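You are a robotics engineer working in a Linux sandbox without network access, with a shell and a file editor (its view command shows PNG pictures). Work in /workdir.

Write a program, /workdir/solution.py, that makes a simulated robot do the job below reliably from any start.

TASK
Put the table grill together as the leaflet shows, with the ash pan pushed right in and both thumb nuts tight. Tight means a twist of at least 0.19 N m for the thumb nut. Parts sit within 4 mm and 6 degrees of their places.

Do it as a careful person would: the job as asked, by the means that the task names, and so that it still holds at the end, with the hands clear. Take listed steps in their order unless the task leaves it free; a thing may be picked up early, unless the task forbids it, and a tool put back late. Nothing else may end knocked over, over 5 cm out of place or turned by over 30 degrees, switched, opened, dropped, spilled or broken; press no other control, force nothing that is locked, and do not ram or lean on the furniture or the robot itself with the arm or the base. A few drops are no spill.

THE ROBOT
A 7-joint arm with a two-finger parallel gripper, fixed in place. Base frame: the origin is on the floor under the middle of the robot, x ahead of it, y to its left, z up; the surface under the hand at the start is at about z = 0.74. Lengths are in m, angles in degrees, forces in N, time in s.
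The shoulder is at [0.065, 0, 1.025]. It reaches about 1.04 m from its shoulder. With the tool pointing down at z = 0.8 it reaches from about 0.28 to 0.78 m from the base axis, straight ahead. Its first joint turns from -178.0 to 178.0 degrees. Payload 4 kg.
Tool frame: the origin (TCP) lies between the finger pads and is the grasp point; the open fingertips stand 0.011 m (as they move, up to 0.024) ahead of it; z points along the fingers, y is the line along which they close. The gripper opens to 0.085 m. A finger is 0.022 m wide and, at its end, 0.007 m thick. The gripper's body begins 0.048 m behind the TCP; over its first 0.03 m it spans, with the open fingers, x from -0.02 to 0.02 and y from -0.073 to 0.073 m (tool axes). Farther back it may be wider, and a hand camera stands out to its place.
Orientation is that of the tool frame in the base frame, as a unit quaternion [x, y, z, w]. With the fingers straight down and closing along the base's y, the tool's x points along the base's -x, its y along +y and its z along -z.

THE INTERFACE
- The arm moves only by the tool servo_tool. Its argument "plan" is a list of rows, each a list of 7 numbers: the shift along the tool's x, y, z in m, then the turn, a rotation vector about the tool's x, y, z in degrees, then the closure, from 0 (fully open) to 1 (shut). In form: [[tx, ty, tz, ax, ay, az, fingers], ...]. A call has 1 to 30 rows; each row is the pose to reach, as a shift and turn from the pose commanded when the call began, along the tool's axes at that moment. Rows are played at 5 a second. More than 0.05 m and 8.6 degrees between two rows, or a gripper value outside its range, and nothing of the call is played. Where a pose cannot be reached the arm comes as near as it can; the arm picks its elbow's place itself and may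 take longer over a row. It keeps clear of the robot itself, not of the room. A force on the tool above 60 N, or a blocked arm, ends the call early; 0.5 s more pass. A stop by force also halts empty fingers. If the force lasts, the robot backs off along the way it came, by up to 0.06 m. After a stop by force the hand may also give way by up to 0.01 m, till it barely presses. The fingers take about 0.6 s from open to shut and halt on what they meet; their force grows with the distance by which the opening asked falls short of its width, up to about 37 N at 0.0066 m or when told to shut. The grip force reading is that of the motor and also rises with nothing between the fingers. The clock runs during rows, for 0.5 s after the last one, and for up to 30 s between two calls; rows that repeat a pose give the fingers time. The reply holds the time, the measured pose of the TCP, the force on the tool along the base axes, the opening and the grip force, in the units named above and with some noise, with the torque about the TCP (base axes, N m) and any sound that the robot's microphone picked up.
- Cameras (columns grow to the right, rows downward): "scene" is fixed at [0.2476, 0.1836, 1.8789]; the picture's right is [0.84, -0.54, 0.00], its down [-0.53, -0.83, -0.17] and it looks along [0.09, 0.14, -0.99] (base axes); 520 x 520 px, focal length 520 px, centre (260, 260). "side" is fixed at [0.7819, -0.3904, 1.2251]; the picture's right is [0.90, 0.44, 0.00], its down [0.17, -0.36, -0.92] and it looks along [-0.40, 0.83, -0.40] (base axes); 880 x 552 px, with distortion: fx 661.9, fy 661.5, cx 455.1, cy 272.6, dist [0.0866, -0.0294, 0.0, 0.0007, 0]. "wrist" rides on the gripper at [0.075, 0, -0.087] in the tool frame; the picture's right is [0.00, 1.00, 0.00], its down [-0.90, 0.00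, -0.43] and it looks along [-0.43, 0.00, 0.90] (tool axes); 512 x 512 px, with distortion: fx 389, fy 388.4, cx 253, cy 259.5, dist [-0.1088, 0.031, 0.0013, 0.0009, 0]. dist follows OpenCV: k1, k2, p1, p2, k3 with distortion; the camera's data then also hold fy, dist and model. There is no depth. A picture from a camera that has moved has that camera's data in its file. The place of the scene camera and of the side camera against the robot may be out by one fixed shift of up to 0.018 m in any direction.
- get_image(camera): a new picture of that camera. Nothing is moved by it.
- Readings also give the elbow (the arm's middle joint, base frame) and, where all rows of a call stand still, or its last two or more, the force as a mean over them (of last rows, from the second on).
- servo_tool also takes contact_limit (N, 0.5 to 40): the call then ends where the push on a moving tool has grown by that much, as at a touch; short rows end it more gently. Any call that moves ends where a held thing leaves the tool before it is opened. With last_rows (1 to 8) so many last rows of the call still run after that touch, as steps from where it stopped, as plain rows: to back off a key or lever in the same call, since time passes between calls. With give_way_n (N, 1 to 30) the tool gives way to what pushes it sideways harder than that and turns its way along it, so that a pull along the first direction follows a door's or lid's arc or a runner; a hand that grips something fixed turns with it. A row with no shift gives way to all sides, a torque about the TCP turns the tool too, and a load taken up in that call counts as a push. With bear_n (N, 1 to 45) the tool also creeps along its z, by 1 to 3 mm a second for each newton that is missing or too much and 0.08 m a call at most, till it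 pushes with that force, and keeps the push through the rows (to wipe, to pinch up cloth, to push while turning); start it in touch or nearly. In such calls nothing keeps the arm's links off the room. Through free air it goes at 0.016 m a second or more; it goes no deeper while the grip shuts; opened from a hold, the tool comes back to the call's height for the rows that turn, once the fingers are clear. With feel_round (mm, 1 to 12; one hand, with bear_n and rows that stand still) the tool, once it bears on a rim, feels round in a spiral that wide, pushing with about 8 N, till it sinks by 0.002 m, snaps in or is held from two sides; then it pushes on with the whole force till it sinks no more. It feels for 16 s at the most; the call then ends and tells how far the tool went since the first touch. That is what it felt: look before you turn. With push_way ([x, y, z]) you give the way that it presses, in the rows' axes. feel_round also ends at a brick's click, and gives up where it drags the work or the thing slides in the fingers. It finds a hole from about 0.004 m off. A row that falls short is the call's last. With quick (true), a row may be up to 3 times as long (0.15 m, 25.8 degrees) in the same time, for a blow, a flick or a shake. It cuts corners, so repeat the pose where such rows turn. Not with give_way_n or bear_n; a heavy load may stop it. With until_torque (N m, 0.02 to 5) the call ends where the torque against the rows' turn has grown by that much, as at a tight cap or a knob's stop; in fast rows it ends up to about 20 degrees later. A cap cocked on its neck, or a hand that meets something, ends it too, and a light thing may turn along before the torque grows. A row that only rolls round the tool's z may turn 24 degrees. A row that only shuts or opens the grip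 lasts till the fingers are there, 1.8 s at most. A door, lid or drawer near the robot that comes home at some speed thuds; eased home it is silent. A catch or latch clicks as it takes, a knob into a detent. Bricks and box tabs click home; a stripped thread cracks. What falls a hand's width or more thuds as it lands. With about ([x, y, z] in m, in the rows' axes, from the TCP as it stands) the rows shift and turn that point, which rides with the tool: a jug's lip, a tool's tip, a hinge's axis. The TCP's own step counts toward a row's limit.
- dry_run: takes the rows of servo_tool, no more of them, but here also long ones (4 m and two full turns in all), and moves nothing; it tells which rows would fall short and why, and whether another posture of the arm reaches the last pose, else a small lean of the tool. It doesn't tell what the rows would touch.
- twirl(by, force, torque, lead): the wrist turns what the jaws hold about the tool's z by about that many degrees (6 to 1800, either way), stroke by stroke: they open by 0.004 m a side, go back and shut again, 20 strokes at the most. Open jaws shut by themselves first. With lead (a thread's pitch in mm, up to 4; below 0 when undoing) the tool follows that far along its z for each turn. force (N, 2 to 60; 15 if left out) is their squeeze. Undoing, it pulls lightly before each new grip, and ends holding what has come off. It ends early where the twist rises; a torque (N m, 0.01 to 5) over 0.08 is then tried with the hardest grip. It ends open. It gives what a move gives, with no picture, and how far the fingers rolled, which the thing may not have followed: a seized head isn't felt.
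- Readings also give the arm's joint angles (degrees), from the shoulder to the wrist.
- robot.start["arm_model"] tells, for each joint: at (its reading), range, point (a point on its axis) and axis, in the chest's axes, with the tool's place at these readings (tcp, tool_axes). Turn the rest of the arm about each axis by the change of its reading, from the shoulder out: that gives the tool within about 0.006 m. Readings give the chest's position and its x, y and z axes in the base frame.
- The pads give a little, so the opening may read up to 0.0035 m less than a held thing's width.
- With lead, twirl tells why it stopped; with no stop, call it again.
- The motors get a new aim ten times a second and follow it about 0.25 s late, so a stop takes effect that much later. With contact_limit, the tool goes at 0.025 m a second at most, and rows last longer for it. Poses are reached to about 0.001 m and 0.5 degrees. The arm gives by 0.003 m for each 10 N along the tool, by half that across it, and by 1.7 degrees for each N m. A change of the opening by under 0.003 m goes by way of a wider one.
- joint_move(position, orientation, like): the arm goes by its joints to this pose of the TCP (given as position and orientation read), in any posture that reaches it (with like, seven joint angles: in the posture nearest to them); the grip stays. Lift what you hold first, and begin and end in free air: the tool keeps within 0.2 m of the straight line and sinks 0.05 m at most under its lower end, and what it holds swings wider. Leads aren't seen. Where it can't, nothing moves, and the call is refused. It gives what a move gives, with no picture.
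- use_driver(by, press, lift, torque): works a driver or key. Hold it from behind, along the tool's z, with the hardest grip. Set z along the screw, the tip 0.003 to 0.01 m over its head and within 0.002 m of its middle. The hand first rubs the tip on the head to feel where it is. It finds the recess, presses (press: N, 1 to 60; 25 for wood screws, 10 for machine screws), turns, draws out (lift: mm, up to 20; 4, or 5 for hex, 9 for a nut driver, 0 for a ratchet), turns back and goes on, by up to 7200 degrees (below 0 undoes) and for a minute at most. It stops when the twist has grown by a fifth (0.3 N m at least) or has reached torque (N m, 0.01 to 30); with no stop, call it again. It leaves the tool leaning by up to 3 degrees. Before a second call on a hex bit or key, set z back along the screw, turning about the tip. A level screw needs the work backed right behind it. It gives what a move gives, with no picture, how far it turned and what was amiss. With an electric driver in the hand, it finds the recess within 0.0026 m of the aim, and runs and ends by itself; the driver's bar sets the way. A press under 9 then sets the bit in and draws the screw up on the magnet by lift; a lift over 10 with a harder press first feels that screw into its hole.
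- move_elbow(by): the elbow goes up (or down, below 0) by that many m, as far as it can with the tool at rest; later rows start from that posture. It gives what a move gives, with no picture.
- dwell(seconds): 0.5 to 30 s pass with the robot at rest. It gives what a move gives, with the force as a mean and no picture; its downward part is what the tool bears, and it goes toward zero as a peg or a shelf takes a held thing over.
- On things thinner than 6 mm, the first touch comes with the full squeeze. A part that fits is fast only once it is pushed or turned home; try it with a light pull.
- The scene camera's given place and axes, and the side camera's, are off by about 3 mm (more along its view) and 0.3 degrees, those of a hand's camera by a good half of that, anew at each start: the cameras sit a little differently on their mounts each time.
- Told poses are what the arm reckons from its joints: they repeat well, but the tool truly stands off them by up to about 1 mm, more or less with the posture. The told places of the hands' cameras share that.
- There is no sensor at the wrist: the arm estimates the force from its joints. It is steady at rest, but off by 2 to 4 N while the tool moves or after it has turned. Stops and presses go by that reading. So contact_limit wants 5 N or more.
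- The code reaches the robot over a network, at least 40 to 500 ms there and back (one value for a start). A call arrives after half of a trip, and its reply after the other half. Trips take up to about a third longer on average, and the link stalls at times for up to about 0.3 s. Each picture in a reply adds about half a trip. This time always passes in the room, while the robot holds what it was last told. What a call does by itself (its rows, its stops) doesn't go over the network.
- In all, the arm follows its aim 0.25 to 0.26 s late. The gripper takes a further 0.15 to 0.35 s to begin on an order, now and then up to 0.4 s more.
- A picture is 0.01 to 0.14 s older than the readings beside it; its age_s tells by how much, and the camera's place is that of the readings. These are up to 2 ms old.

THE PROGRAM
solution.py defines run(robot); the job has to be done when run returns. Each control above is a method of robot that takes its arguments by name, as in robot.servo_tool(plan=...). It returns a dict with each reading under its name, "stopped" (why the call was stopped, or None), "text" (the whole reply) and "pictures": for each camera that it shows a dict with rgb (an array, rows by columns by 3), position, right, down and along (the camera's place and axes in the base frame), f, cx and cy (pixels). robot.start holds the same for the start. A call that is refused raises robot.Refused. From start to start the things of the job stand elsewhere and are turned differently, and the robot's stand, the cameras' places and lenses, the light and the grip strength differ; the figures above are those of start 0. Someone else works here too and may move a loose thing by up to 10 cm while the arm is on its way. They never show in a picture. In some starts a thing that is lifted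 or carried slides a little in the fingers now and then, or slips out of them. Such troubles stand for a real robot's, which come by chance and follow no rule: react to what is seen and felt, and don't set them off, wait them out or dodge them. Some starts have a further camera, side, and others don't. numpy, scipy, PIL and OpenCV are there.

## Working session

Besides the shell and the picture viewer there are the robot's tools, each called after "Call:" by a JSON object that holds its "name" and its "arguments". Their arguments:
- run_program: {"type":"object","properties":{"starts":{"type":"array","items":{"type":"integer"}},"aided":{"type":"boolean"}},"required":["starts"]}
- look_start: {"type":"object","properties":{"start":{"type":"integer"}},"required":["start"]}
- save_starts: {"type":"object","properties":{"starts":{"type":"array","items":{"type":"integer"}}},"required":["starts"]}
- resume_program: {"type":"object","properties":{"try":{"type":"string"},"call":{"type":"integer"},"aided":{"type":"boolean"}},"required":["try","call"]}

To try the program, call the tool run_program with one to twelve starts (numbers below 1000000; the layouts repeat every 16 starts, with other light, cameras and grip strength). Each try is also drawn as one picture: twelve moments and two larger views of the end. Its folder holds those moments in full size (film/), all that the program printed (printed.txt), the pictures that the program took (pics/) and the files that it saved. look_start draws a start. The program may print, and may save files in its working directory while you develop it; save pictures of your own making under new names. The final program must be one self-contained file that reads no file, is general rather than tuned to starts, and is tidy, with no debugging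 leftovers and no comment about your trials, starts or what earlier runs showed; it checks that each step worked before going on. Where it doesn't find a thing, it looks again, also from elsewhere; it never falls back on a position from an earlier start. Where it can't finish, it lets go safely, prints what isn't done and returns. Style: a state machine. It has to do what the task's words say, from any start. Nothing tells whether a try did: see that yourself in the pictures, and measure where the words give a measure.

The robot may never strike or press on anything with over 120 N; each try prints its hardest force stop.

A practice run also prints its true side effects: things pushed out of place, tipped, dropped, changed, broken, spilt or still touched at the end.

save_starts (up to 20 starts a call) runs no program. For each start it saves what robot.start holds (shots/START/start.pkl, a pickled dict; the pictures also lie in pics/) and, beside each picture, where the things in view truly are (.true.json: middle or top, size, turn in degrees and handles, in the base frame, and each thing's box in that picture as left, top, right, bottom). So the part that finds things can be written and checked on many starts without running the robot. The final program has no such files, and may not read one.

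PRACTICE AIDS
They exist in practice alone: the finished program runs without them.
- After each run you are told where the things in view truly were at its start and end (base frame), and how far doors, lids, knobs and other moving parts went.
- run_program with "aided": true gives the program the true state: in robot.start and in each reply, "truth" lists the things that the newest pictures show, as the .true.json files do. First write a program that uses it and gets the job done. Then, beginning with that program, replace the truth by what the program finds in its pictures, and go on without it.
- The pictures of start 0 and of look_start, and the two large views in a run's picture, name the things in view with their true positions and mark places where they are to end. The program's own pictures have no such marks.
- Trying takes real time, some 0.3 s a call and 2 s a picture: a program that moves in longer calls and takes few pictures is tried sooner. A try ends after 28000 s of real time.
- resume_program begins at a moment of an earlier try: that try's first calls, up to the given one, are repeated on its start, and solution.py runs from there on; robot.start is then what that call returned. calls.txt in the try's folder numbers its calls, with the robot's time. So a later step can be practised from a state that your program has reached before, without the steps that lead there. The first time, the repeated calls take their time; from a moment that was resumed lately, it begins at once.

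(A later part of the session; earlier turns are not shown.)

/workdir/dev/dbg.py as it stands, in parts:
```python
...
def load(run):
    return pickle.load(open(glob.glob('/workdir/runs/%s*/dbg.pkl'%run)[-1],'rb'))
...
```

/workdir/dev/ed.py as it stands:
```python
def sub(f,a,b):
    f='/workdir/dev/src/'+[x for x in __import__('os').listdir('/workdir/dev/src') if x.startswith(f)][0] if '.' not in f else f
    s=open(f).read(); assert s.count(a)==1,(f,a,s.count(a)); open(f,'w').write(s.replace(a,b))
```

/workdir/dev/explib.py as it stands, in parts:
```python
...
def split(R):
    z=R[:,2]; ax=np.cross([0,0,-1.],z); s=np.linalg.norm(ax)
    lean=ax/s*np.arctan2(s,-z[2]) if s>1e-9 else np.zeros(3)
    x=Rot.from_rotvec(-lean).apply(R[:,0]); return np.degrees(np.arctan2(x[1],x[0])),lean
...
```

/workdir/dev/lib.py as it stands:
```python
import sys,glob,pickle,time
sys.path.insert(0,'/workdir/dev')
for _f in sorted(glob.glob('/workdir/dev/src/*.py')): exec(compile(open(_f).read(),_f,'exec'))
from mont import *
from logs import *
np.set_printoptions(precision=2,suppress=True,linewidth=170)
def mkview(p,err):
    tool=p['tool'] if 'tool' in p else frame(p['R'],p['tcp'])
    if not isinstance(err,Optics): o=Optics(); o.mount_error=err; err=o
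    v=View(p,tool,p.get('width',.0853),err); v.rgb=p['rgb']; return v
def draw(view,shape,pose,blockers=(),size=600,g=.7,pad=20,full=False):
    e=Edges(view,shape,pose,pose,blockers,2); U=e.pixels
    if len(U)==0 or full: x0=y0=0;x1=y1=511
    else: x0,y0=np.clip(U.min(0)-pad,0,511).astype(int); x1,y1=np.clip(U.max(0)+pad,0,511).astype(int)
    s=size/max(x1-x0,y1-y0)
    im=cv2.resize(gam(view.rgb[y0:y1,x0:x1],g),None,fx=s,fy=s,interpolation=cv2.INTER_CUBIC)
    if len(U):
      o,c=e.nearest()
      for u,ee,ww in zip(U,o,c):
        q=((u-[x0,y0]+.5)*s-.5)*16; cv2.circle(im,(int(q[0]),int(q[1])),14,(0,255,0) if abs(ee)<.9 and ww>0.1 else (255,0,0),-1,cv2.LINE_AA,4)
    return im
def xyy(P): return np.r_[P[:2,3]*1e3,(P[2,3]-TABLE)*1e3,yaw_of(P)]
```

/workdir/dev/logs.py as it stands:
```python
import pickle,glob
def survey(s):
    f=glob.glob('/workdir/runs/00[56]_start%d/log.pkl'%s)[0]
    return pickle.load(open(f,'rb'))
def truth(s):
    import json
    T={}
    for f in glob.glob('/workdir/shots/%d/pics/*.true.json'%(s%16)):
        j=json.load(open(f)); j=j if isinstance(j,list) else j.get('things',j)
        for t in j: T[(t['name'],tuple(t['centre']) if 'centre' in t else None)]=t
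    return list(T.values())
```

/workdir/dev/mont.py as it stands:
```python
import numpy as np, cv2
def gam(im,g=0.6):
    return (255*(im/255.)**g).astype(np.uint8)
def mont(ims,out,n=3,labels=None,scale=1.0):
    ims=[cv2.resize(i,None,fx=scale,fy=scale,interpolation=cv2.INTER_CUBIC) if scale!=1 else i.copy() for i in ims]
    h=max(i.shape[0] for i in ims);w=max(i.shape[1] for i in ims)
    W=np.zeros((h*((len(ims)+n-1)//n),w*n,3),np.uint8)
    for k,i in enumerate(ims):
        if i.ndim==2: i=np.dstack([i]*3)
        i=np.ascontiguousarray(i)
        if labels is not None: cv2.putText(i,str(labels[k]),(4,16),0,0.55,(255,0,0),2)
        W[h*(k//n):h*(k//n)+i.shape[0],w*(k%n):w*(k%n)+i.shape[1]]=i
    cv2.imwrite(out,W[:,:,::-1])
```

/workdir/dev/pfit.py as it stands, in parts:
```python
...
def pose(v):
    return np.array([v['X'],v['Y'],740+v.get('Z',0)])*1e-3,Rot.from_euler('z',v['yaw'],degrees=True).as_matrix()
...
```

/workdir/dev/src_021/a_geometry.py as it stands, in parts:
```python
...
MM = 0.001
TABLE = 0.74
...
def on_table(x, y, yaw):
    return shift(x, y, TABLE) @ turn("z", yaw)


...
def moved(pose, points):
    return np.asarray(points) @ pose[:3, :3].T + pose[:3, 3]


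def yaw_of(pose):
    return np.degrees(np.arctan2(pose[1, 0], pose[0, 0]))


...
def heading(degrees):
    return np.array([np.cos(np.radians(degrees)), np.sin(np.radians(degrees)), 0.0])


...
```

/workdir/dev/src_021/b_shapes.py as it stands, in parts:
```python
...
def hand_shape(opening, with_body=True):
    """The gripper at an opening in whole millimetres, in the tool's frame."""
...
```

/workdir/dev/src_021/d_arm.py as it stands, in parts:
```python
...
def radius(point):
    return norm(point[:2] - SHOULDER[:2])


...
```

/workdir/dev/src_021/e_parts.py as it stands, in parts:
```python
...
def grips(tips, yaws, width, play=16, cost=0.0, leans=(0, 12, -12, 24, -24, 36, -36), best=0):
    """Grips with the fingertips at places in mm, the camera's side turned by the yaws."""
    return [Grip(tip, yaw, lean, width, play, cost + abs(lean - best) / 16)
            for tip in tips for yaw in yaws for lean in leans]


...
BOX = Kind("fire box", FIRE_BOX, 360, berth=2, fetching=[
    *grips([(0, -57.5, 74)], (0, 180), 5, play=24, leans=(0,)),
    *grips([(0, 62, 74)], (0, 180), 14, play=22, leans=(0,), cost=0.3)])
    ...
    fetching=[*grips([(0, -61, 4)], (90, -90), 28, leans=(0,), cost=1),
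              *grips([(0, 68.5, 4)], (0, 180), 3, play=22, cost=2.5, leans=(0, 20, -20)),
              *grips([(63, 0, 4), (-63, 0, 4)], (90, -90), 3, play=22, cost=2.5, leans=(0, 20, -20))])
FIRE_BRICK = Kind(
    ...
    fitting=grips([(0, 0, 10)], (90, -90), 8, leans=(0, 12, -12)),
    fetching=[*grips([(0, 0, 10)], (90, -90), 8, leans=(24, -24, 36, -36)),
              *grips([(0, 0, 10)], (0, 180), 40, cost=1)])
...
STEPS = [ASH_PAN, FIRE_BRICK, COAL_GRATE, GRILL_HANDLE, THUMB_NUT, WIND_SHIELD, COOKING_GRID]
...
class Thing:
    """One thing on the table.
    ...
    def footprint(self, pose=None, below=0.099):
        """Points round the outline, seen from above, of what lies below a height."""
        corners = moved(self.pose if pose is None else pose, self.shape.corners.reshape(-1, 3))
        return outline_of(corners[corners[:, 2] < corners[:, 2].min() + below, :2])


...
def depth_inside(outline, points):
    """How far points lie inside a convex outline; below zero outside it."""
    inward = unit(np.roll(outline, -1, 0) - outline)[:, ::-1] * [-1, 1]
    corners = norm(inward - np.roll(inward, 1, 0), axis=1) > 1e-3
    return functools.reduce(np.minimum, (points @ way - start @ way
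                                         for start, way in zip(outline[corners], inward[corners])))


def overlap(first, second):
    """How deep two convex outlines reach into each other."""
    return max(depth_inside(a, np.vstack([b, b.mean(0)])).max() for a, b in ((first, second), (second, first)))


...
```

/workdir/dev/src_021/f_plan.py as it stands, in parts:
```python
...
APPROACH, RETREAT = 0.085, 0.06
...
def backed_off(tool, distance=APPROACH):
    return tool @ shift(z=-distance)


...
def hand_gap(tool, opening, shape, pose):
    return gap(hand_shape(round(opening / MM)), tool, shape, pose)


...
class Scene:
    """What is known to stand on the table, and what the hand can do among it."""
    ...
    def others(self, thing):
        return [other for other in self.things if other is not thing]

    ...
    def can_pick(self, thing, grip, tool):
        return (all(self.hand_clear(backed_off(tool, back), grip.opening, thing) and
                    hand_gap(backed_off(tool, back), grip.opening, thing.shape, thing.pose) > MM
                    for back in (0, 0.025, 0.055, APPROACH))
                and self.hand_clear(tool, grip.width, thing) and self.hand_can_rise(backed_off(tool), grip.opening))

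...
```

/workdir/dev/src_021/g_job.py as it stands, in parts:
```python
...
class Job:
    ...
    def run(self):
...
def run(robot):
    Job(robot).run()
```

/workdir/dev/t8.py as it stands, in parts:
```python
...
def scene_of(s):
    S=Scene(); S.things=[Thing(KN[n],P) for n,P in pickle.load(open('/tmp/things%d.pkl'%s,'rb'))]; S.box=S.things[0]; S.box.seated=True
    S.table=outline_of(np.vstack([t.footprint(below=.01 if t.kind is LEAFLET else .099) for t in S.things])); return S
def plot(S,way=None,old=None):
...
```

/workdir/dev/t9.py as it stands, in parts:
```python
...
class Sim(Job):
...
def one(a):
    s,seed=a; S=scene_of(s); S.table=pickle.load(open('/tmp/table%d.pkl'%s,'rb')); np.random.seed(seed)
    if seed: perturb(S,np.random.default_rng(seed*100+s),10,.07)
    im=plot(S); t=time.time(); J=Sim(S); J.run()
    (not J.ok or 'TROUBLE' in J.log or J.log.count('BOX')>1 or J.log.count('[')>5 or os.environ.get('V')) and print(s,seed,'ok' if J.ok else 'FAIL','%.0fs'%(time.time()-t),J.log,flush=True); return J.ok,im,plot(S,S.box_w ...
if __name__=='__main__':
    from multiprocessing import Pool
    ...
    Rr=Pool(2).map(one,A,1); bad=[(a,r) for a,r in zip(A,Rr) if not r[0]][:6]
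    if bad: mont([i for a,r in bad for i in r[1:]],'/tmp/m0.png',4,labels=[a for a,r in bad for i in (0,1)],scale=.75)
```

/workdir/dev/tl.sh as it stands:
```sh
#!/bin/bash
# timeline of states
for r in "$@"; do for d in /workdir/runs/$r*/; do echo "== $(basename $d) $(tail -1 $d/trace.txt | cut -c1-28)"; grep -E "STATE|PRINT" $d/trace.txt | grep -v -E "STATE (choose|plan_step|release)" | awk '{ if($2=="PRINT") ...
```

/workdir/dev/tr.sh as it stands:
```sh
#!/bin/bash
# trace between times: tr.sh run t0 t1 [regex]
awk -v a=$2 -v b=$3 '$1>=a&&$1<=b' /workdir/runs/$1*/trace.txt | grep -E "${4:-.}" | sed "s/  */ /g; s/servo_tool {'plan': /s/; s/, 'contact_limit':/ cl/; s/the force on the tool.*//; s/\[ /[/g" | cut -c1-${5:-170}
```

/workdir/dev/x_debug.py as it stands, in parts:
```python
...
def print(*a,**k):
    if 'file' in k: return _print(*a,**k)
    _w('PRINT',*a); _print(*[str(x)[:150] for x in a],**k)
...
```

```bash
cd /workdir/dev; cat src/b_shapes.py | sed -n 1,161p
```

```text
# ----------------------------------------------------------------------- shapes

SLABS = unit(np.array([[1, 0, 0], [0, 1, 0], [0, 0, 1], [1, 1, 0], [1, -1, 0],
                       [1, 0, 1], [1, 0, -1], [0, 1, 1], [0, 1, -1]], float))


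def block(paint, x, y, z, rounding=(0, 0, 0)):
    """A solid from its spans in mm; a single number spans to both sides of zero."""
    spans = np.array([sorted(span) if np.ndim(span) else (-span, span) for span in (x, y, z)]) * MM
    return paint, spans.mean(1), np.diff(spans)[:, 0] / 2, np.array(rounding) * MM


def post(paint, x, y, r, z):
    return block(paint, (x - r, x + r), (y - r, y + r), z, (r, r, 0))


def both(draw):
    """A drawing and its mirror image."""
    return [solid for sign in (1, -1) for solid in draw(lambda *span: tuple(sign * np.array(span)))]


def straight_edges(middle, half, rounding, spacing):
    for k, (i, j) in enumerate(((1, 2), (0, 2), (0, 1))):
        length = half[k] - rounding[k]
        if length < 1.2 * MM:
            continue
        count = max(1, round(2 * length / spacing))
        places = ((np.arange(count) + 0.5) / count * 2 - 1) * length
        axes, bevel = np.eye(3), min(rounding[i], rounding[j])
        for a, b, place in itertools.product((axes[i], -axes[i]), (axes[j], -axes[j]), places):
            yield middle + (a + b) * (half - bevel) + axes[k] * place, axes[k], a, b, [bevel] * 3


def curved_edges(middle, half, rounding, spacing):
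    if np.count_nonzero(rounding) != 2 or rounding.max() < 2.2 * MM:
        return
    axis = np.eye(3)[rounding.argmin()]
    count = 4 * max(3, round(2 * rounding.max() / spacing))
    for angle, end in itertools.product((np.arange(count) + 0.5) * 2 * np.pi / count, (axis, -axis)):
        out = np.cos(angle) * np.roll(axis, 1) + np.sin(angle) * np.roll(axis, 2)
        point = middle + end * half + np.sign(out) * (half - rounding) + out * rounding
        yield point, np.cross(axis, out), out, end, [0] * 3


class Shape:
    """A rigid thing: rounded blocks, with points sampled along their edges."""

    def __init__(self, solids, holes=(), spacing=4.0):
        self.solids, self.holes, self.spacing = solids, holes, spacing
        self.paints = np.array([solid[0] for solid in solids])
        self.middles, self.halves, rounding = (np.array([s[k] for s in solids]) for k in (1, 2, 3))
        self.depths = ((self.halves - rounding) @ np.abs(SLABS).T
                       + norm(rounding[:, None] * SLABS, axis=2))
        self.skin = 0.1 * rounding.max(1, keepdims=True) + 0.1 * MM
        edges = np.array([e for s in solids for e in straight_edges(*s[1:], spacing * MM)])
        edges = np.array([*edges[self.creased(edges)],
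                          *(e for s in solids for e in curved_edges(*s[1:], spacing * MM)),
                          *(e for s in holes for e in curved_edges(*s[1:], spacing * MM) if e[3][2] > 0)])
        self.cores, self.tangents, self.first, self.second, self.bevels = edges.transpose(1, 0, 2)
        self.points = self.cores + self.bevels * unit(self.first + self.second)
        signs = np.array(list(itertools.product((-1, 1), repeat=3)))
        self.corners = self.middles[:, None] + self.halves[:, None] * signs
        on_solid = (np.abs(self.points[:, None] - self.middles) < self.halves + 0.2 * MM).all(2)
        self.warm = np.isin(self.paints, ("wood", "brass"))
        self.warm_edges = ~(on_solid & ~self.warm).any(1)

    def laid(self, tilt):
        """The shape as it lies on the plane z = 0 after quarter turns, and where its own frame then is."""
        corners = moved(tilt, self.corners.reshape(-1, 3))
        rest = shift(*(-(corners.min(0) + corners.max(0))[:2] / 2), -corners[:, 2].min()) @ tilt
        axes = np.abs(np.round(tilt[:3, :3]))
        solids, holes = ([(paint, moved(rest, middle), axes @ half, axes @ rounding)
                          for paint, middle, half, rounding in group] for group in (self.solids, self.holes))
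        return Shape(solids, holes, self.spacing), rest

    def creased(self, edges):
        """Which edge points are edges of the whole, not flush joints."""
        cores, _, first, second, bevels = edges.transpose(1, 0, 2)
        filled = 0
        for a, b in itertools.product((-0.1 * MM, 0.1 * MM), repeat=2):
            probes = cores + (bevels + a) * first + (bevels + b) * second
            filled = filled + (np.abs(probes[:, None] - self.middles) < self.halves).all(2).any(1)
        return filled % 2 == 1

    def outline(self, eye):
        """The edge points as seen from the eye, and which of them make a line."""
        across = unit(np.cross(self.tangents, eye - self.cores))
        across *= np.sign((across * (self.first + self.second)).sum(1, keepdims=True))
        rim = ((across * self.first).sum(1) > 0) & ((across * self.second).sum(1) >= 0)
        points = np.where(rim[:, None], self.cores + self.bevels * across, self.points)
        return points, rim | (self.bevels[:, 0] < 1.6 * MM)

    def hides(self, points, eye):
        """Which points lie behind the shape, seen from the eye."""
        pace = (eye - points) @ SLABS.T
        pace = np.where(np.abs(pace) < 1e-9, 1e-9, pace)[:, None]
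        centre = (self.middles @ SLABS.T - (points @ SLABS.T)[:, None]) / pace
        spread = (self.depths - self.skin) / np.abs(pace)
        return (np.maximum((centre - spread).max(2), 0.002) < (centre + spread).min(2)).any(1)

    def distance(self, points):
        """About how far points are from the shape; below zero inside it."""
        offsets = (points @ SLABS.T)[:, None] - self.middles @ SLABS.T
        return (np.abs(offsets) - self.depths).max(2).min(1)


FIRE_BOX = Shape([
    block("black", 100, 60, (18, 22)), block("black", 100, (55, 60), (18, 105)),
    block("black", 100, (-60, -55), (48, 105)), block("black", 75, (66, 69), (72, 95)),
    block("black", 75, (60, 69), (72, 75)),
    *both(lambda x: [
        block("black", x(95, 100), 60, (18, 105)), block("black", x(66, 100), 60, (18, 48)),
        block("black", x(66, 95), 55, (18, 50)), block("black", x(76, 79), (48, 55), (50, 78)),
        block("black", x(76, 79), (-55, -48), (50, 78)), block("black", x(100, 109), (28, 60), (71, 75)),
        block("black", x(100, 168), 18, (100, 105)), post("steel", *x(132), 0, 3, (105, 122)),
        post("steel", *x(110), 0, 2.5, (105, 113)),
        post("black", *x(82), 44, 9, (0, 18)), post("black", *x(82), -44, 9, (0, 18))])], spacing=6)
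PAN = Shape([
    block("steel", 63, (-43, 68.5), (0, 4), (2, 2, 2)), block("steel", 59, (67, 70), (2.5, 20), (1, 1, 1)),
    *both(lambda x: [block("steel", x(61.5, 64.3), (-38, 65), (2.5, 20), (1, 1, 1))]),
    block("steel", 74, (-45.3, -42), (0, 28), (1, 1, 1)),
    block("wood", 14, (-70, -45.3), (3, 23), (2.5, 2.5, 2.5))])
BRICK = Shape([block("wood", 7, 53, (2.3, 43.7)), block("wood", 4.7, 53, (0, 46))])
GRATE = Shape([
    *both(lambda s: [block("black", 74, s(44.5, 53), (0, 8)), block("black", s(65.5, 74), 53, (0, 8))]),
    *(block("black", (x - 4.3, x + 4.3), 53, (0, 8)) for x in 17.4 * np.arange(-3, 4)),
    block("black", 4, 20, (8, 26))], spacing=6)
HANDLE = Shape([
    block("steel", (-43, 22), 14, (0, 4)), block("steel", (21.5, 43), 35, (0, 4)),
    block("wood", (21.5, 43), 35, (4, 24), (3, 3, 3))],
    holes=[post(None, -35, 0, 3.8, (0, 4)), post(None, -13, 0, 3.8, (0, 4))], spacing=3)
NUT = Shape([post("brass", 0, 0, 13, (6, 16)), post("brass", 0, 0, 8, (0, 6))],
            holes=[post(None, 0, 0, 3, (2, 16)), post(None, 0, 0, 4.5, (0, 2))], spacing=2)
SHIELD = Shape([
    block("steel", 105, (14.7, 17.5), (0, 95)),
    *both(lambda x: [block("steel", x(102.3, 105), 17.5, (0, 95))])])
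GRID = Shape([
    *both(lambda y: [block("steel", 90.5, y(48, 53), (0, 5), (0, 2.5, 2.5)),
                     block("steel", 20, y(34.2, 38.2), (4.5, 27.3), (1.5, 1.5, 1.5))]),
    *(block("steel", (x - 1.7, x + 1.7), 49, (1, 4.4), (1.7, 0, 1.7))
      for x in 12.7 * np.arange(-7, 8))], spacing=6)


def fingertip(width):
    """How far the fingertips stand ahead of the TCP at an opening."""
    return np.sqrt(0.0575 ** 2 - (0.037 - (0.0853 - width) / 2) ** 2) - 0.033


@functools.lru_cache(maxsize=None)
def hand_shape(opening, with_body=True):
    """The gripper at an opening in whole millimetres, in the tool's frame."""
    inner, tip = opening / 2, fingertip(opening * MM) / MM
    fingers = both(lambda y: [
        block("black", 11, y(inner, inner + 7.5), (tip - 38, tip)),
        block("black", 11, y(inner + 7, inner + 12), (tip - 38, tip - 10)),
        block("black", 14, y(inner + 7, inner + 19), (tip - 56, tip - 24)),
        block("black", 20, y(max(inner - 6, min(inner, 14)), inner + 31), (tip - 66, tip - 40))])
    body = [block("black", 20, 66, (-95, -56)), block("black", 46, 46, (-330, -75), (46, 46, 0)),
            block("black", (-70, -35), 25, (-135, -90)), block("black", (35, 95), 24, (-130, -78)),
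            block("black", (35, 88), 48, (-178, -140))]
    return Shape(fingers + body * with_body, spacing=9)
```

```bash
cd /workdir/dev; cat > t29.py <<'E'
from lib import *
def kinds():
    for K in STEPS:
        for L in K.lies: yield L
for K in kinds():
    bad=[]
    P=on_table(.5,0,0); S=Scene(); t=Thing(K,P); S.things=[t]
    for i,g in enumerate(K.grips):
        tool=P@g.pose
        gaps=[hand_gap(backed_off(tool,b),g.opening,K.shape,P)*1e3 for b in (0,.025,.055,APPROACH)]
        low=[(moved(tool,hand_shape(round(w/MM)).points)[:,2].min()-TABLE)*1e3 for w in (g.opening,g.width)]
        if not S.can_pick(t,g,tool): bad.append('%d(l%d w%.0f gap %.1f low %.1f %.1f)'%(i,g.lean,g.width*1e3,min(gaps),*low))
    print(K.name,K.upright.lies.index(K),len(K.grips),'fitting',len(K.fitting),'bad',len(bad),' '.join(bad)[:900])
E
python3 t29.py
```

```text
ash pan 0 26 fitting 6 bad 18 8(l0 w3 gap 0.3 low 4.3 4.0) 9(l20 w3 gap -0.8 low 3.2 3.0) 10(l-20 w3 gap -0.8 low 3.2 3.0) 11(l0 w3 gap 0.3 low 4.3 4.0) 12(l20 w3 gap -0.8 low 3.2 3.0) 13(l-20 w3 gap -0.8 low 3.2 3.0) 14(l0 w3 gap 0.3 low 4.3 4.0) 15(l20 w3 gap -0.8 low 3.2 3.0) 16(l-20 w3 gap -0.8 low 3.2 3.0) 17(l0 w3 gap 0.3 low 4.3 4.0) 18(l20 w3 gap -0.8 low 3.2 3.0) 19(l-20 w3 gap -0.8 low 3.2 3.0) 20(l0 w3 gap 0.3 low 4.3 4.0) 21(l20 w3 gap -0.8 low 3.2 3.0) 22(l-20 w3 gap -0.8 low 3.2 3.0) 23(l0 w3 gap 0.3 low 4.3 4.0) 24(l20 w3 gap -0.8 low 3.2 3.0) 25(l-20 w3 gap -0.8 low 3.2 3.0)
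fire brick 0 44 fitting 2 bad 0 
fire brick 1 12 fitting 6 bad 0 
fire brick 2 26 fitting 12 bad 2 5(l-55 w46 gap 8.2 low -10.0 -10.0) 11(l-55 w46 gap 8.2 low -10.0 -10.0)
coal grate 0 28 fitting 6 bad 4 8(l36 w8 gap 0.5 low 8.5 8.2) 9(l-36 w8 gap 0.5 low 8.5 8.2) 12(l36 w8 gap 0.5 low 8.5 8.2) 13(l-36 w8 gap 0.5 low 8.5 8.2)
handle 0 37 fitting 9 bad 0 
handle 1 12 fitting 6 bad 1 5(l-55 w70 gap 7.5 low -12.1 -12.1)
handle 2 20 fitting 6 bad 1 5(l-55 w70 gap 7.5 low -12.1 -12.1)
thumb nut 0 8 fitting 1 bad 1 7(l48 w26 gap 8.0 low 1.9 0.8)
thumb nut 1 18 fitting 4 bad 1 3(l-55 w26 gap 10.0 low -8.2 -8.2)
thumb nut 2 11 fitting 4 bad 1 3(l-55 w26 gap 10.0 low -9.0 -9.0)
wind shield 0 48 fitting 6 bad 0 
wind shield 1 48 fitting 20 bad 2 8(l-55 w3 gap 2.3 low -5.1 -5.1) 11(l-55 w3 gap 2.3 low -5.1 -5.1)
cooking grid 0 26 fitting 12 bad 0 
```

```bash
cd /workdir/dev; for s in 76 77 78 79 81 82 83 84 85; do ./tl.sh 021_start$s | cut -c1-1500 | sed 's/ :/:/g'; done | cut -c1-900
```

```text
== 021_start76 1066.9 END real 1978 cpu 147
[None] 0:survey 18:calibrate 51:take_stock 51:arrange 51:slide_box [box] 109:arrange [pan] 109:fetch 133:line_up 152:slide_in 172:inspect [brick] 173:fetch 196:line_up 204:lower_in 213:inspect 214:fetch 233:line_up 243:lower_in 248:back_out 251:line_up 255:lower_in 264:inspect [grate] 266:fetch 287:line_up 
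  !!292.0  line_up: the arm was stopped: stopped in row 15: the held thing left the tool; the commanded pose is now the measured one
292:recover 295:seek 307:fetch 340:line_up 350:lower_in 362:inspect [handle] 364:fetch 387:line_up 399:lower_in 406:inspect 407:fetch 428:line_up 439:lower_in 447:inspect 448:review 455:inspect [nut] 456:fetch 473:line_up 481:start_nut 485:tighten 686:inspect 688:review [handle] 694:inspect [nut] 695:fetch 712:line_up 720:start_nut 724:tighten 927:inspect [shield] 928:fetch 947:line_up 964:lower_in 973:inspect [grid] 975:fetch 996:set_aside 1012:fetch 1031:line_up 1044:lower_in 1052:inspect 1053:review [shield] 1062:inspect 1063:finish 
  !!1066.9  The grill is put together.

== 021_start77 1157.3 END real 1990 cpu 133
[None] 0:survey 24:calibrate 64:take_stock 64:arrange 64:slide_box [box] 139:arrange [pan] 139:fetch 165:line_up 177:slide_in 197:inspect [brick] 199:fetch 223:line_up 235:lower_in 245:inspect 247:fetch 267:set_aside 280:fetch 299:line_up 310:lower_in 320:inspect [grate] 322:fetch 343:line_up 355:lower_in 369:inspect [handle] 371:fetch 391:line_up 407:lower_in 415:inspect 417:fetch 442:line_up 453:lower_in 461:inspect 463:review 470:inspect [nut] 472:fetch 494:line_up 506:start_nut 510:tighten 712:inspect 714:review [handle] 720:inspect [nut] 721:fetch 741:set_aside 757:review [handle] 766:inspect [nut] 768:fetch 788:line_up 796:start_nut 800:tighten 1011:inspect [shield] 1013:fetch 1037:line_up 1053:lower_in 1063:inspect [grid] 1065:fetch 1087:set_aside 1103:fetch 1121:line_up 1134:lower_in 1144:inspect 1146:review [shield] 1152:inspect 1153:finish 
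  !!1157.3  The grill is put together.

== 021_start78  954.4 END real 1821 cpu 121
[None] 0:survey 21:calibrate 55:take_stock 55:arrange [pan] 55:fetch 102:line_up 113:slide_in 131:inspect [brick] 132:fetch 153:line_up 161:lower_in 169:inspect 171:fetch 188:line_up 198:lower_in 206:inspect [grate] 207:fetch 228:line_up 243:lower_in 255:inspect [handle] 257:fetch 277:line_up 289:lower_in 296:inspect 297:fetch 316:line_up 327:lower_in 334:inspect 335:review 341:inspect [nut] 341:fetch 360:line_up 366:start_nut 370:tighten 571:inspect 573:review [handle] 578:inspect [nut] 578:fetch 593:line_up 601:start_nut 604:tighten 855:inspect [shield] 857:fetch 875:line_up 888:lower_in 896:inspect [grid] 898:fetch 918:line_up 937:lower_in 944:inspect 945:review [shield] 950:inspect 951:finish 
  !!954.4  The grill is put together.

== 021_start79 1023.3 END real 1949 cpu 141
[None] 0:survey 24:calibrate 57:take_stock 57:arrange 57:slide_box [box] 121:arrange [pan] 121:fetch 147:line_up 166:slide_in 184:inspect [brick] 186:fetch 206:line_up 216:lower_in 224:inspect 226:fetch 246:line_up 255:lower_in 264:inspect [grate] 265:fetch 283:line_up 300:lower_in 312:inspect [handle] 314:fetch 
  !!328.3  fetch: the fingers met something
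328:recover 330:seek 344:fetch 374:line_up 385:lower_in 392:inspect 393:fetch 414:line_up 422:lower_in 429:inspect 431:review 439:inspect [nut] 440:fetch 461:line_up 469:start_nut 472:tighten 674:inspect 676:review [handle] 683:inspect [nut] 683:fetch 702:line_up 709:start_nut 712:tighten 918:inspect [shield] 919:fetch 940:line_up 955:lower_in 964:inspect [grid] 966:fetch 990:line_up 1001:lower_in 1008:inspect 1010:review [shield] 1019:inspect 1020:finish 
  !!1023.3  The grill is put together.

== 021_start81 1154.0 END real 2130 cpu 147
[None] 0:survey 24:calibrate 58:take_stock 58:arrange [grate] 58:fetch 112:set_aside 130:arrange 130:slide_box [box] 191:arrange [pan] 191:fetch 215:line_up 229:slide_in 248:inspect [brick] 250:fetch 269:line_up 281:lower_in 291:inspect 298:fetch 318:line_up 329:lower_in 338:inspect [grate] 340:fetch 362:line_up 373:lower_in 387:inspect [handle] 388:fetch 408:line_up 419:lower_in 427:inspect 428:fetch 451:line_up 462:lower_in 470:inspect 472:review 479:inspect [nut] 480:fetch 502:line_up 512:start_nut 516:tighten 737:inspect 738:review [handle] 744:inspect [nut] 745:fetch 765:line_up 777:start_nut 780:tighten 990:inspect [shield] 991:fetch 1015:line_up 1035:lower_in 1044:inspect [grid] 1046:fetch 1073:set_aside 1093:fetch 1115:line_up 1127:lower_in 1137:inspect 1139:review [shield] 1148:inspect 1149:finish 
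  !!1154.0  The grill is put together.

== 021_start82 1198.2 END real 2070 cpu 168
[None] 0:survey 25:calibrate 60:take_stock 60:arrange [handle] 60:fetch 108:set_aside 123:arrange 123:slide_box [box] 181:arrange [pan] 181:fetch 204:line_up 214:slide_in 233:inspect [brick] 235:fetch 256:line_up 269:lower_in 279:inspect 281:fetch 303:set_aside 317:fetch 334:line_up 343:lower_in 353:inspect [grate] 355:fetch 376:line_up 385:lower_in 399:inspect [handle] 400:fetch 425:line_up 440:lower_in 448:inspect 450:fetch 
  !!475.5  fetch: the fingers did not close on the part
475:recover 479:seek 500:fetch 541:line_up 548:lower_in 557:inspect 558:review 567:inspect [nut] 568:fetch 590:line_up 600:start_nut 603:tighten 807:inspect 809:review [handle] 816:inspect [nut] 817:fetch 834:line_up 844:start_nut 848:tighten 1058:inspect [shield] 1060:fetch 1082:line_up 1092:lower_in 1101:inspect [grid] 1103:fetch 1124:set_aside 1139:fetch 1162:line_up 1177:lower_in 1185:inspect 1187:review [shield] 1193:inspect 1194:finish 
  !!1198.2  The grill is put together.

== 021_start83 1017.3 END real 1902 cpu 120
[None] 0:survey 26:calibrate 62:take_stock 62:arrange 62:slide_box [box] 129:arrange [pan] 129:fetch 155:line_up 164:slide_in 183:inspect [brick] 184:fetch 202:line_up 216:lower_in 226:inspect 228:fetch 252:line_up 261:lower_in 270:inspect [grate] 272:fetch 295:line_up 306:lower_in 319:inspect [handle] 321:fetch 346:line_up 361:lower_in 369:inspect 370:fetch 389:line_up 405:lower_in 413:inspect 414:review 424:inspect [nut] 425:fetch 445:line_up 454:start_nut 458:tighten 665:inspect 667:review [handle] 675:inspect [nut] 676:fetch 696:line_up 708:start_nut 711:tighten 914:inspect [shield] 916:fetch 939:line_up 952:lower_in 961:inspect [grid] 963:fetch 983:line_up 995:lower_in 1004:inspect 1006:review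 [shield] 1012:inspect 1013:finish 
  !!1017.3  The grill is put together.

== 021_start84 1134.6 END real 1955 cpu 155
[None] 0:survey 25:calibrate 62:take_stock 62:arrange 62:slide_box [box] 163:arrange [pan] 163:fetch 194:line_up 216:slide_in 235:inspect [brick] 237:fetch 262:line_up 274:lower_in 283:inspect 285:fetch 306:line_up 320:lower_in 329:inspect [grate] 331:fetch 353:line_up 368:lower_in 381:inspect [handle] 383:fetch 403:line_up 412:lower_in 420:inspect 421:fetch 
  !!438.4  fetch: the fingers did not close on the part
438:recover 442:seek 456:fetch 501:line_up 518:lower_in 526:inspect 527:review 538:inspect [nut] 539:fetch 559:line_up 569:start_nut 572:tighten 774:inspect 775:review [handle] 784:inspect [nut] 785:fetch 806:line_up 816:start_nut 820:tighten 1021:inspect [shield] 1022:fetch 1044:line_up 1061:lower_in 1070:inspect [grid] 1072:fetch 1096:line_up 1110:lower_in 1118:inspect 1120:review [shield] 1129:inspect 1130:finish 
  !!1134.6  The grill is put together.

== 021_start85  932.9 END real 1798 cpu 121
[None] 0:survey 25:calibrate 59:take_stock 59:arrange [pan] 59:fetch 106:line_up 123:slide_in 141:inspect [brick] 142:fetch 163:line_up 171:lower_in 180:inspect 183:fetch 201:line_up 212:lower_in 221:inspect [grate] 223:fetch 244:line_up 255:lower_in 260:back_out 262:line_up 267:lower_in 279:inspect [handle] 280:fetch 299:line_up 309:lower_in 316:inspect 317:fetch 337:line_up 345:lower_in 353:inspect 354:review 362:inspect [nut] 363:fetch 379:line_up 388:start_nut 391:back_out 393:line_up 396:start_nut 399:tighten 606:inspect 608:review [handle] 613:inspect [nut] 614:fetch 634:line_up 638:start_nut 641:tighten 841:inspect [shield] 842:fetch 861:line_up 871:lower_in 879:inspect [grid] 881:fetch 900:line_up 915:lower_in 922:inspect 923:review [shield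] 928:inspect 929:finish 
  !!932.9  The grill is put together.
```

```bash
cd /workdir/dev; ./tr.sh 021_start79 314 374 "match|PRINT|stopped" 200 | head -20; echo; ./tr.sh 021_start82 450 541 "match|PRINT|stopped| s1}" 200 | head -30; echo; ./tr.sh 021_start84 421 501 "match|PRINT|stopped| s1}" 200 | head -30
```

```text
 314.5 match 159 box v [32] q0.57 n372 d [0.4 0.28 0.4 -0. 0. 0.01] at [480.03 395.85 740.4 -20.56]
 314.5 match 160 grate v [32] q0.55 n511 d [-0.07 0.42 -0.1 -0.27 -0.27 0.15] at [480.11 396.26 790.31 -20.41]
 314.5 match 161 grate v [32] q0.38 n507 d [-0.13 1.7 -1.72 -0.87 -0.47 0.32] at [480.51 397.49 798.68 -20.23]
 314.5 match 162 grate v [32] q0.38 n533 d [-0.67 1.06 -1.61 -1.04 -0.96 0.28] at [479.88 397.03 794.84 -20.27]
 314.5 match 163 grate v [32] q0.37 n529 d [0.52 1.06 -1.63 -1.29 0.68 0.28] at [480.78 396.69 794.82 -20.29]
 314.5 match 164 grate v [32] q0.32 n529 d [-0.56 0.82 -1.72 1.89 3.2 -0.32] at [479.84 396.94 794.59 -21.19]
 314.5 match 165 grate v [32] q0.31 n507 d [-0.28 0.29 -0.85 0.5 -0.05 0.1 ] at [479.78 395.98 795.58 -20.47]
 320.3 match 166 handle v [33] q0.70 n163 merit 1.12 d [-1.25 -0.02 0. 0. -0. -3.16] at [228.81 401.54 740. -148.88]
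 320.3 match 167 handleback v [33] q0.33 n135 merit 0.71 d [5.96 -0.84 -0. 0. 0. 6.42] at [198. 383.17 740. -149.58]
 320.3 match 168 handleback v [33] q0.20 n133 merit 0.35 d [4.96 1.21 0. -0. 0. -0.38] at [224.19 397.2 740. -148.97]
 320.3 match 169 handleflip v [33] q0.18 n161 merit 0.33 d [-1.36 1.48 -0. -0. -0. -1.09] at [229.72 400.27 740. -149.69]
 327.1 #138 s13 cl 7.0} p [201.6 385.2 774.7] F [-1.6 0.3 3.1] T-0.11 w85.1 g0 q [7 113 30 -31] | stopped in row 12: 
 328.3 #139 s4 cl 7.0} p [202.1 384.8 774.6] F [0.1 -0.1 2. ] T0.03 w85.1 g1 q [8 113 30 -31] | stopped in row 3: 
 328.3 PRINT fetch: the fingers met something
 344.2 match 170 handle v [35, 36, 34] q0.68 n553 merit 1.10 d [1.69 1.55 0. -0. 0. 1.42] at [264.97 363.25 740. -127.15]
 344.2 match 171 handle v [35, 36, 34] q0.68 n552 FALLEN merit 0.91 tilt 0 d [0.69 0.22 -0.29 -0.42 -0. 0.16] at [264.97 363.33 740.21 -127.15]
 344.2 match 172 handleback v [35, 36, 34] q0.29 n497 merit 0.63 d [1.22 -2.21 0. 0. -0. 3.7 ] at [246.35 338.12 740. -128.3 ]
 344.2 match 173 handleback v [35, 34, 36] q0.11 n501 merit 0.26 d [3.09 6.58 0. -0. 0. -2.31] at [229.57 394.32 740. -151.19]
 344.2 match 174 handleback v [35, 36, 34] q0.37 n461 FALLEN merit 0.38 tilt 26 d [0.68 -0.04 0.19 1.18 -1.04 -0.55] at [243.79 335.58 747.91 -126.17]
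 344.2 match 175 handleflip v [35, 34, 36] q0.08 n560 merit 0.23 d [-1.38 9.25 -0. -0. 0. 2.46] at [234.78 394.34 740. -146.42]

 450.3 match 186 box v [42] q0.65 n124 d [-0.81 0.2 -0.11 -0. 0. 0.01] at [384.58 421.76 739.89 32.99]
 450.3 match 187 handle v [42] q0.51 n160 d [0.16 0.25 0.01 -1.18 -0.04 -0.32] at [506.19 501.01 844.9 32.67]
 450.3 match 188 handle v [42] q0.53 n159 d [0.25 -0.09 -0.48 -0.65 -0.23 -0.08] at [506.53 500.83 846.99 32.91]
 450.3 match 189 handle v [42] q0.76 n160 d [0.02 -0.54 0.15 -0.27 0.66 0.39] at [506.99 500.59 850.01 33.39]
 450.3 match 190 handle v [42] q0.32 n160 d [-0.87 -0.64 -0.55 -0.51 0.12 0.08] at [505.82 499.71 854.34 33.07]
 450.3 match 191 handle v [42] q0.55 n161 d [-0.26 -0.53 0.67 0.07 0.11 0.35] at [506.7 500.41 851.57 33.34]
 450.3 match 192 handle v [42] q0.30 n149 d [-1.88 -0.35 0.53 -0.29 -1.06 0.09] at [504.41 499.14 851.14 33.08]
 450.3 match 193 handle v [42] q0.40 n182 d [-2.32 -1.62 0.2 1.41 -1.14 1.04] at [504.82 498.58 851.34 34.2 ]
 450.3 match 194 handle v [42] q0.43 n182 d [-2.43 0.55 0.55 -1.62 -1.22 -0.47] at [504.2 499.34 851.5 32.34]
 464.8 match 195 handle v [43] q0.77 n163 merit 1.26 d [-0.18 -0.45 0. 0. 0. 0.53] at [205.78 421.67 740. 120.53]
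 464.8 match 196 handleback v [43] q0.32 n136 merit 0.72 d [0.01 -0.03 -0. 0. -0. 0.07] at [187.63 452.34 740. 121.5 ]
 464.8 match 197 handleback v [43] q0.19 n133 merit 0.34 d [5.49 1.3 0. 0. 0. 0.16] at [201.43 425.71 740. 120.16]
 464.8 match 198 handleflip v [43] q0.37 n161 merit 0.51 d [0.23 -0.94 0. -0. 0. 0.02] at [204.6 420.93 740. -59.98]
 475.5 PRINT fetch: the fingers did not close on the part
 500.2 match 199 handle v [45, 44, 46] q0.61 n544 merit 1.08 d [-0.22 2.23 0. 0. -0. 0.8 ] at [164.18 476.1 740. 129.37]
 500.2 match 200 handle v [45, 46, 44] q0.12 n539 merit 0.32 d [1.52 1.34 -0. 0. 0. -0.71] at [53.88 455.64 740. -129.29]
 500.2 match 201 handle v [45, 44, 46] q0.61 n542 FALLEN merit 0.89 tilt 1 d [-0.24 1.07 -0.71 -0.18 -0.68 0.95] at [164.43 475.91 741.35 129.45]
 500.2 match 202 handleback v [45, 44, 46] q0.31 n475 merit 0.71 d [-1.34 1.04 0. -0. 0. 0.25] at [141.65 503.36 740. -47.75]
 500.2 match 203 handleback v [45, 44, 46] q0.28 n478 merit 0.45 d [0.03 -0.01 -0. 0. -0. -0.12] at [45.77 412.7 740. -134.65]
 500.2 match 204 handleback v [45, 44, 46] q0.33 n497 FALLEN merit 0.37 tilt 10 d [-1.12 0.43 0.28 0.98 1.1 0.22] at [144.05 501.22 745.82 129.78]
 500.2 match 205 handleflip v [45, 44, 46] q0.37 n525 merit 0.49 d [0.52 1.33 -0. -0. -0. 0.99] at [167.15 478.09 740. -50.44]
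 500.2 match 206 handleflip v [45, 44, 46] q0.38 n557 FALLEN merit 0.46 tilt 12 d [0.35 -0.34 -2.66 -0.06 -0.6 0.05] at [162.7 481.56 733.03 -50.84]
 500.2 match 207 nut v [44, 45, 46] q0.71 n326 d [-0.13 0.36 0.11 -0.01 -0.02 -0.08] at [275.18 514.54 740.11 6.88]
 530.2 match 208 handle v [47] q0.68 n163 d [-0.22 -0.28 0.13 -0.01 0.03 0.05] at [164.53 476.11 740.13 129.43]

 421.5 match 167 box v [36] q0.75 n221 d [0.01 0.03 0.06 -0. 0. -0.04] at [632.38 57.88 740.06 -108.3 ]
 421.5 match 168 handle v [36] q0.83 n160 d [0.63 0.48 0.46 0.02 1.21 0.19] at [587.1 -80.53 845.53 -108.12]
 421.5 match 169 handle v [36] q0.75 n160 d [0.08 0.43 -0.65 -0.08 -1.42 0.21] at [587.21 -80.06 847.01 -108.09]
 421.5 match 170 handle v [36] q0.56 n163 d [-0.73 0.49 -0.52 -0.65 -0.72 -0.57] at [587.39 -79.67 849.69 -108.88]
 421.5 match 171 handle v [36] q0.43 n163 d [0.53 -0.07 -1.48 -0.31 0.93 0.3 ] at [586.61 -80.27 853.58 -108. ]
 421.5 match 172 handle v [36] q0.66 n160 d [-0.52 0.45 -2.3 -0.22 0.13 0.06] at [587.4 -79.52 848.83 -108.24]
 421.5 match 173 handle v [36] q0.50 n147 d [-1.77 0.33 -0.3 -0.08 0.65 0.07] at [587.82 -77.86 850.5 -108.24]
 421.5 match 174 handle v [36] q0.60 n184 d [0.59 -0.2 -1.6 1.28 0.22 0.18] at [586.7 -80.35 849.49 -108.16]
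 421.5 match 175 handle v [36] q0.61 n185 d [0.62 1.09 -1.26 -0.53 0.2 0.12] at [587.39 -80.62 849.98 -108.15]
 427.6 match 176 handle v [37] q0.81 n163 merit 1.27 d [0.18 0.15 0. -0. -0. 2.08] at [423.72 -293.7 740. -100.78]
 427.6 match 177 handleback v [37] q0.35 n136 merit 0.72 d [0. 0.04 0. 0. -0. -0.18] at [417.14 -329.12 740. -100.64]
 427.6 match 178 handleback v [37] q0.25 n133 merit 0.40 d [5.17 0.5 -0. 0. 0. 1.18] at [423.14 -298.67 740. -99.53]
 427.6 match 179 handleflip v [37] q0.45 n160 merit 0.55 d [0.31 -0.52 -0. -0. -0. 2.31] at [424.19 -293.31 740. 79.45]
 438.4 PRINT fetch: the fingers did not close on the part
 456.6 match 180 handle v [39, 38, 40] q0.69 n509 merit 1.14 d [-1.18 -0.11 -0. 0. -0. 4.67] at [467.7 -260.52 740. -89.61]
 456.6 match 181 handle v [39, 38, 40] q0.68 n504 FALLEN merit 0.97 tilt 2 d [-0.41 -1.03 -2.1 -1.72 0.2 0.04] at [467.79 -260.63 740.23 -89.6 ]
 456.6 match 182 handleback v [39, 38, 40] q0.34 n498 merit 0.78 d [0.01 -0.05 0. -0. 0. -0.23] at [467.49 -293.63 740. 90.94]
 456.6 match 183 handleback v [39, 40, 38] q0.22 n495 merit 0.32 d [3.13 4.6 -0. -0. 0. -0.43] at [324.59 -366.3 740. 179.57]
 456.6 match 184 handleback v [39, 38, 40] q0.44 n502 FALLEN merit 0.62 tilt 13 d [-0.29 0.04 -0.23 -0.29 0.04 0.11] at [468.11 -291.71 743.17 90.5 ]
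 456.6 match 185 handleflip v [39, 38, 40] q0.41 n550 merit 0.51 d [1.27 -3.59 -0. -0. -0. 4.52] at [471.39 -260.7 740. 90.23]
 456.6 match 186 handleflip v [39, 38, 40] q0.41 n542 FALLEN merit 0.51 tilt 1 d [0.91 -1.43 -1.07 0.39 -0.1 1.72] at [471.27 -260.66 738.89 90.23]
 491.9 match 187 handle v [41] q0.72 n163 d [0.49 -0.24 -0.14 -0.04 0.01 -0.08] at [467.46 -261.01 739.86 -89.7 ]
```

```bash
cd /workdir/dev; cat > /tmp/e.py <<'E'
from ed import *
sub('e_','grips([(0, 68.5, 4)], (0, 180), 3,','grips([(0, 68.5, 7)], (0, 180), 3,')
sub('e_','grips([(63, 0, 4), (-63, 0, 4)], (90, -90), 3,','grips([(63, 0, 7), (-63, 0, 7)], (90, -90), 3,')
sub('e_','*grips([(0, 0, 10)], (90, -90), 8, leans=(24, -24, 36, -36)),','*grips([(0, 0, 11)], (90, -90), 8, leans=(24, -24, 36, -36)),')
E
PYTHONPATH=. python3 /tmp/e.py; python3 t29.py | cut -c1-200
cat > t30.py <<'E'
from t9 import *
class Sim2(Sim):
    def fetch(s):
        t=s.thing; S=s.scene; rng=np.random
        if not hasattr(t,'pushed') and rng.random()<PM:
            t.pushed=1
            for _ in range(100):
                P=on_table(*(t.pose[:2,3]+rng.uniform(.05,.1)*heading(rng.uniform(0,360))[:2]),yaw_of(t.pose)+rng.uniform(-25,25))
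                o=t.footprint(P)
                if depth_inside(S.table,o).min()>-.03 and all(overlap(x.footprint(below=1),o)<-.008 for x in S.others(t) if x.kind is BOX or not x.seated):
                    t.pose=P; s.log+=' PUSH(%s r%.2f)'%(t.kind.name[-4:],radius(P[:3,3])); return s.choose
        return Sim.fetch(s)
    def recover(s):
        if 'TROUBLE' not in s.log:
            pickle.dump(dict(things=[(t.kind.name,t.kind.upright.lies.index(t.kind),t.pose,t.seated) for t in s.scene.things],table=s.scene.table,tasks=len(s.tasks)),open('/tmp/fail_%s.pkl'%s.name,'wb'))
        s.log+=' TROUBLE(%s r%.2f)'%(s.thing.kind.name,radius(s.thing.pose[:3,3])); s.troubles+=9; return s.choose
PM=float(os.environ.get('PM',.5))
def one(a):
    s,seed=a; S=scene_of(s); S.table=pickle.load(open('/tmp/table%d.pkl'%s,'rb')); np.random.seed(seed*100+s)
    t=time.time(); J=Sim2(S); J.name='%d_%d'%a; J.run()
    (not J.ok or os.environ.get('V')) and print(s,seed,'ok' if J.ok else 'FAIL','%.0fs'%(time.time()-t),J.log[-150:],flush=True); return J.ok,plot(S),J.log.count('PUSH')
if __name__=='__main__':
    from multiprocessing import Pool
    A=[(int(a.split(':')[0]),int(a.split(':')[1])) for a in sys.argv[1:] if ':' in a]+[(s,int(a)) for a in sys.argv[1:] if ':' not in a for s in range(16,32)]
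    Rr=Pool(2).map(one,A,1); bad=[(a,r) for a,r in zip(A,Rr) if not r[0]][:12]
    print('pushes',sum(r[2] for r in Rr),'fails',sum(not r[0] for r in Rr),'of',len(Rr))
    if bad: mont([r[1] for a,r in bad],'/tmp/m0.png',4,labels=[a for a,r in bad],scale=.75)
E
time PM=0.7 python3 t30.py 1 2 3 2>&1 | grep -v "^Not done"
```

```text
ash pan 0 26 fitting 6 bad 0 
fire brick 0 44 fitting 2 bad 0 
fire brick 1 12 fitting 6 bad 0 
fire brick 2 26 fitting 12 bad 2 5(l-55 w46 gap 8.2 low -10.0 -10.0) 11(l-55 w46 gap 8.2 low -10.0 -10.0)
coal grate 0 28 fitting 6 bad 0 
handle 0 37 fitting 9 bad 0 
handle 1 12 fitting 6 bad 1 5(l-55 w70 gap 7.5 low -12.1 -12.1)
handle 2 20 fitting 6 bad 1 5(l-55 w70 gap 7.5 low -12.1 -12.1)
thumb nut 0 8 fitting 1 bad 1 7(l48 w26 gap 8.0 low 1.9 0.8)
thumb nut 1 18 fitting 4 bad 1 3(l-55 w26 gap 10.0 low -8.2 -8.2)
thumb nut 2 11 fitting 4 bad 1 3(l-55 w26 gap 10.0 low -9.0 -9.0)
wind shield 0 48 fitting 6 bad 0 
wind shield 1 48 fitting 20 bad 2 8(l-55 w3 gap 2.3 low -5.1 -5.1) 11(l-55 w3 gap 2.3 low -5.1 -5.1)
cooking grid 0 26 fitting 12 bad 0 
plan_step: the handle is out of reach
19 2 FAIL 6s  BOX[ 6  3 30] g0 PUSH( pan r0.62)   PUSH(rick r0.47) r PUSH(rick r0.67) r r PUSH(ndle r0.55) n PUSH(ndle r0.43) TROUBLE(handle r0.43) GIVEUP
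plan_step: the cooking grid is out of reach
28 2 FAIL 6s ) r n PUSH(ndle r0.42) [ndle0 l-12 3cm] n PUSH( nut r0.47)   PUSH( nut r0.33)   PUSH(ield r0.77) i PUSH(grid r0.81) TROUBLE(cooking grid r0.81) GIVEUP
pushes 341 fails 2 of 48
real	2m57.283s
user	5m9.392s
sys	0m22.209s
```

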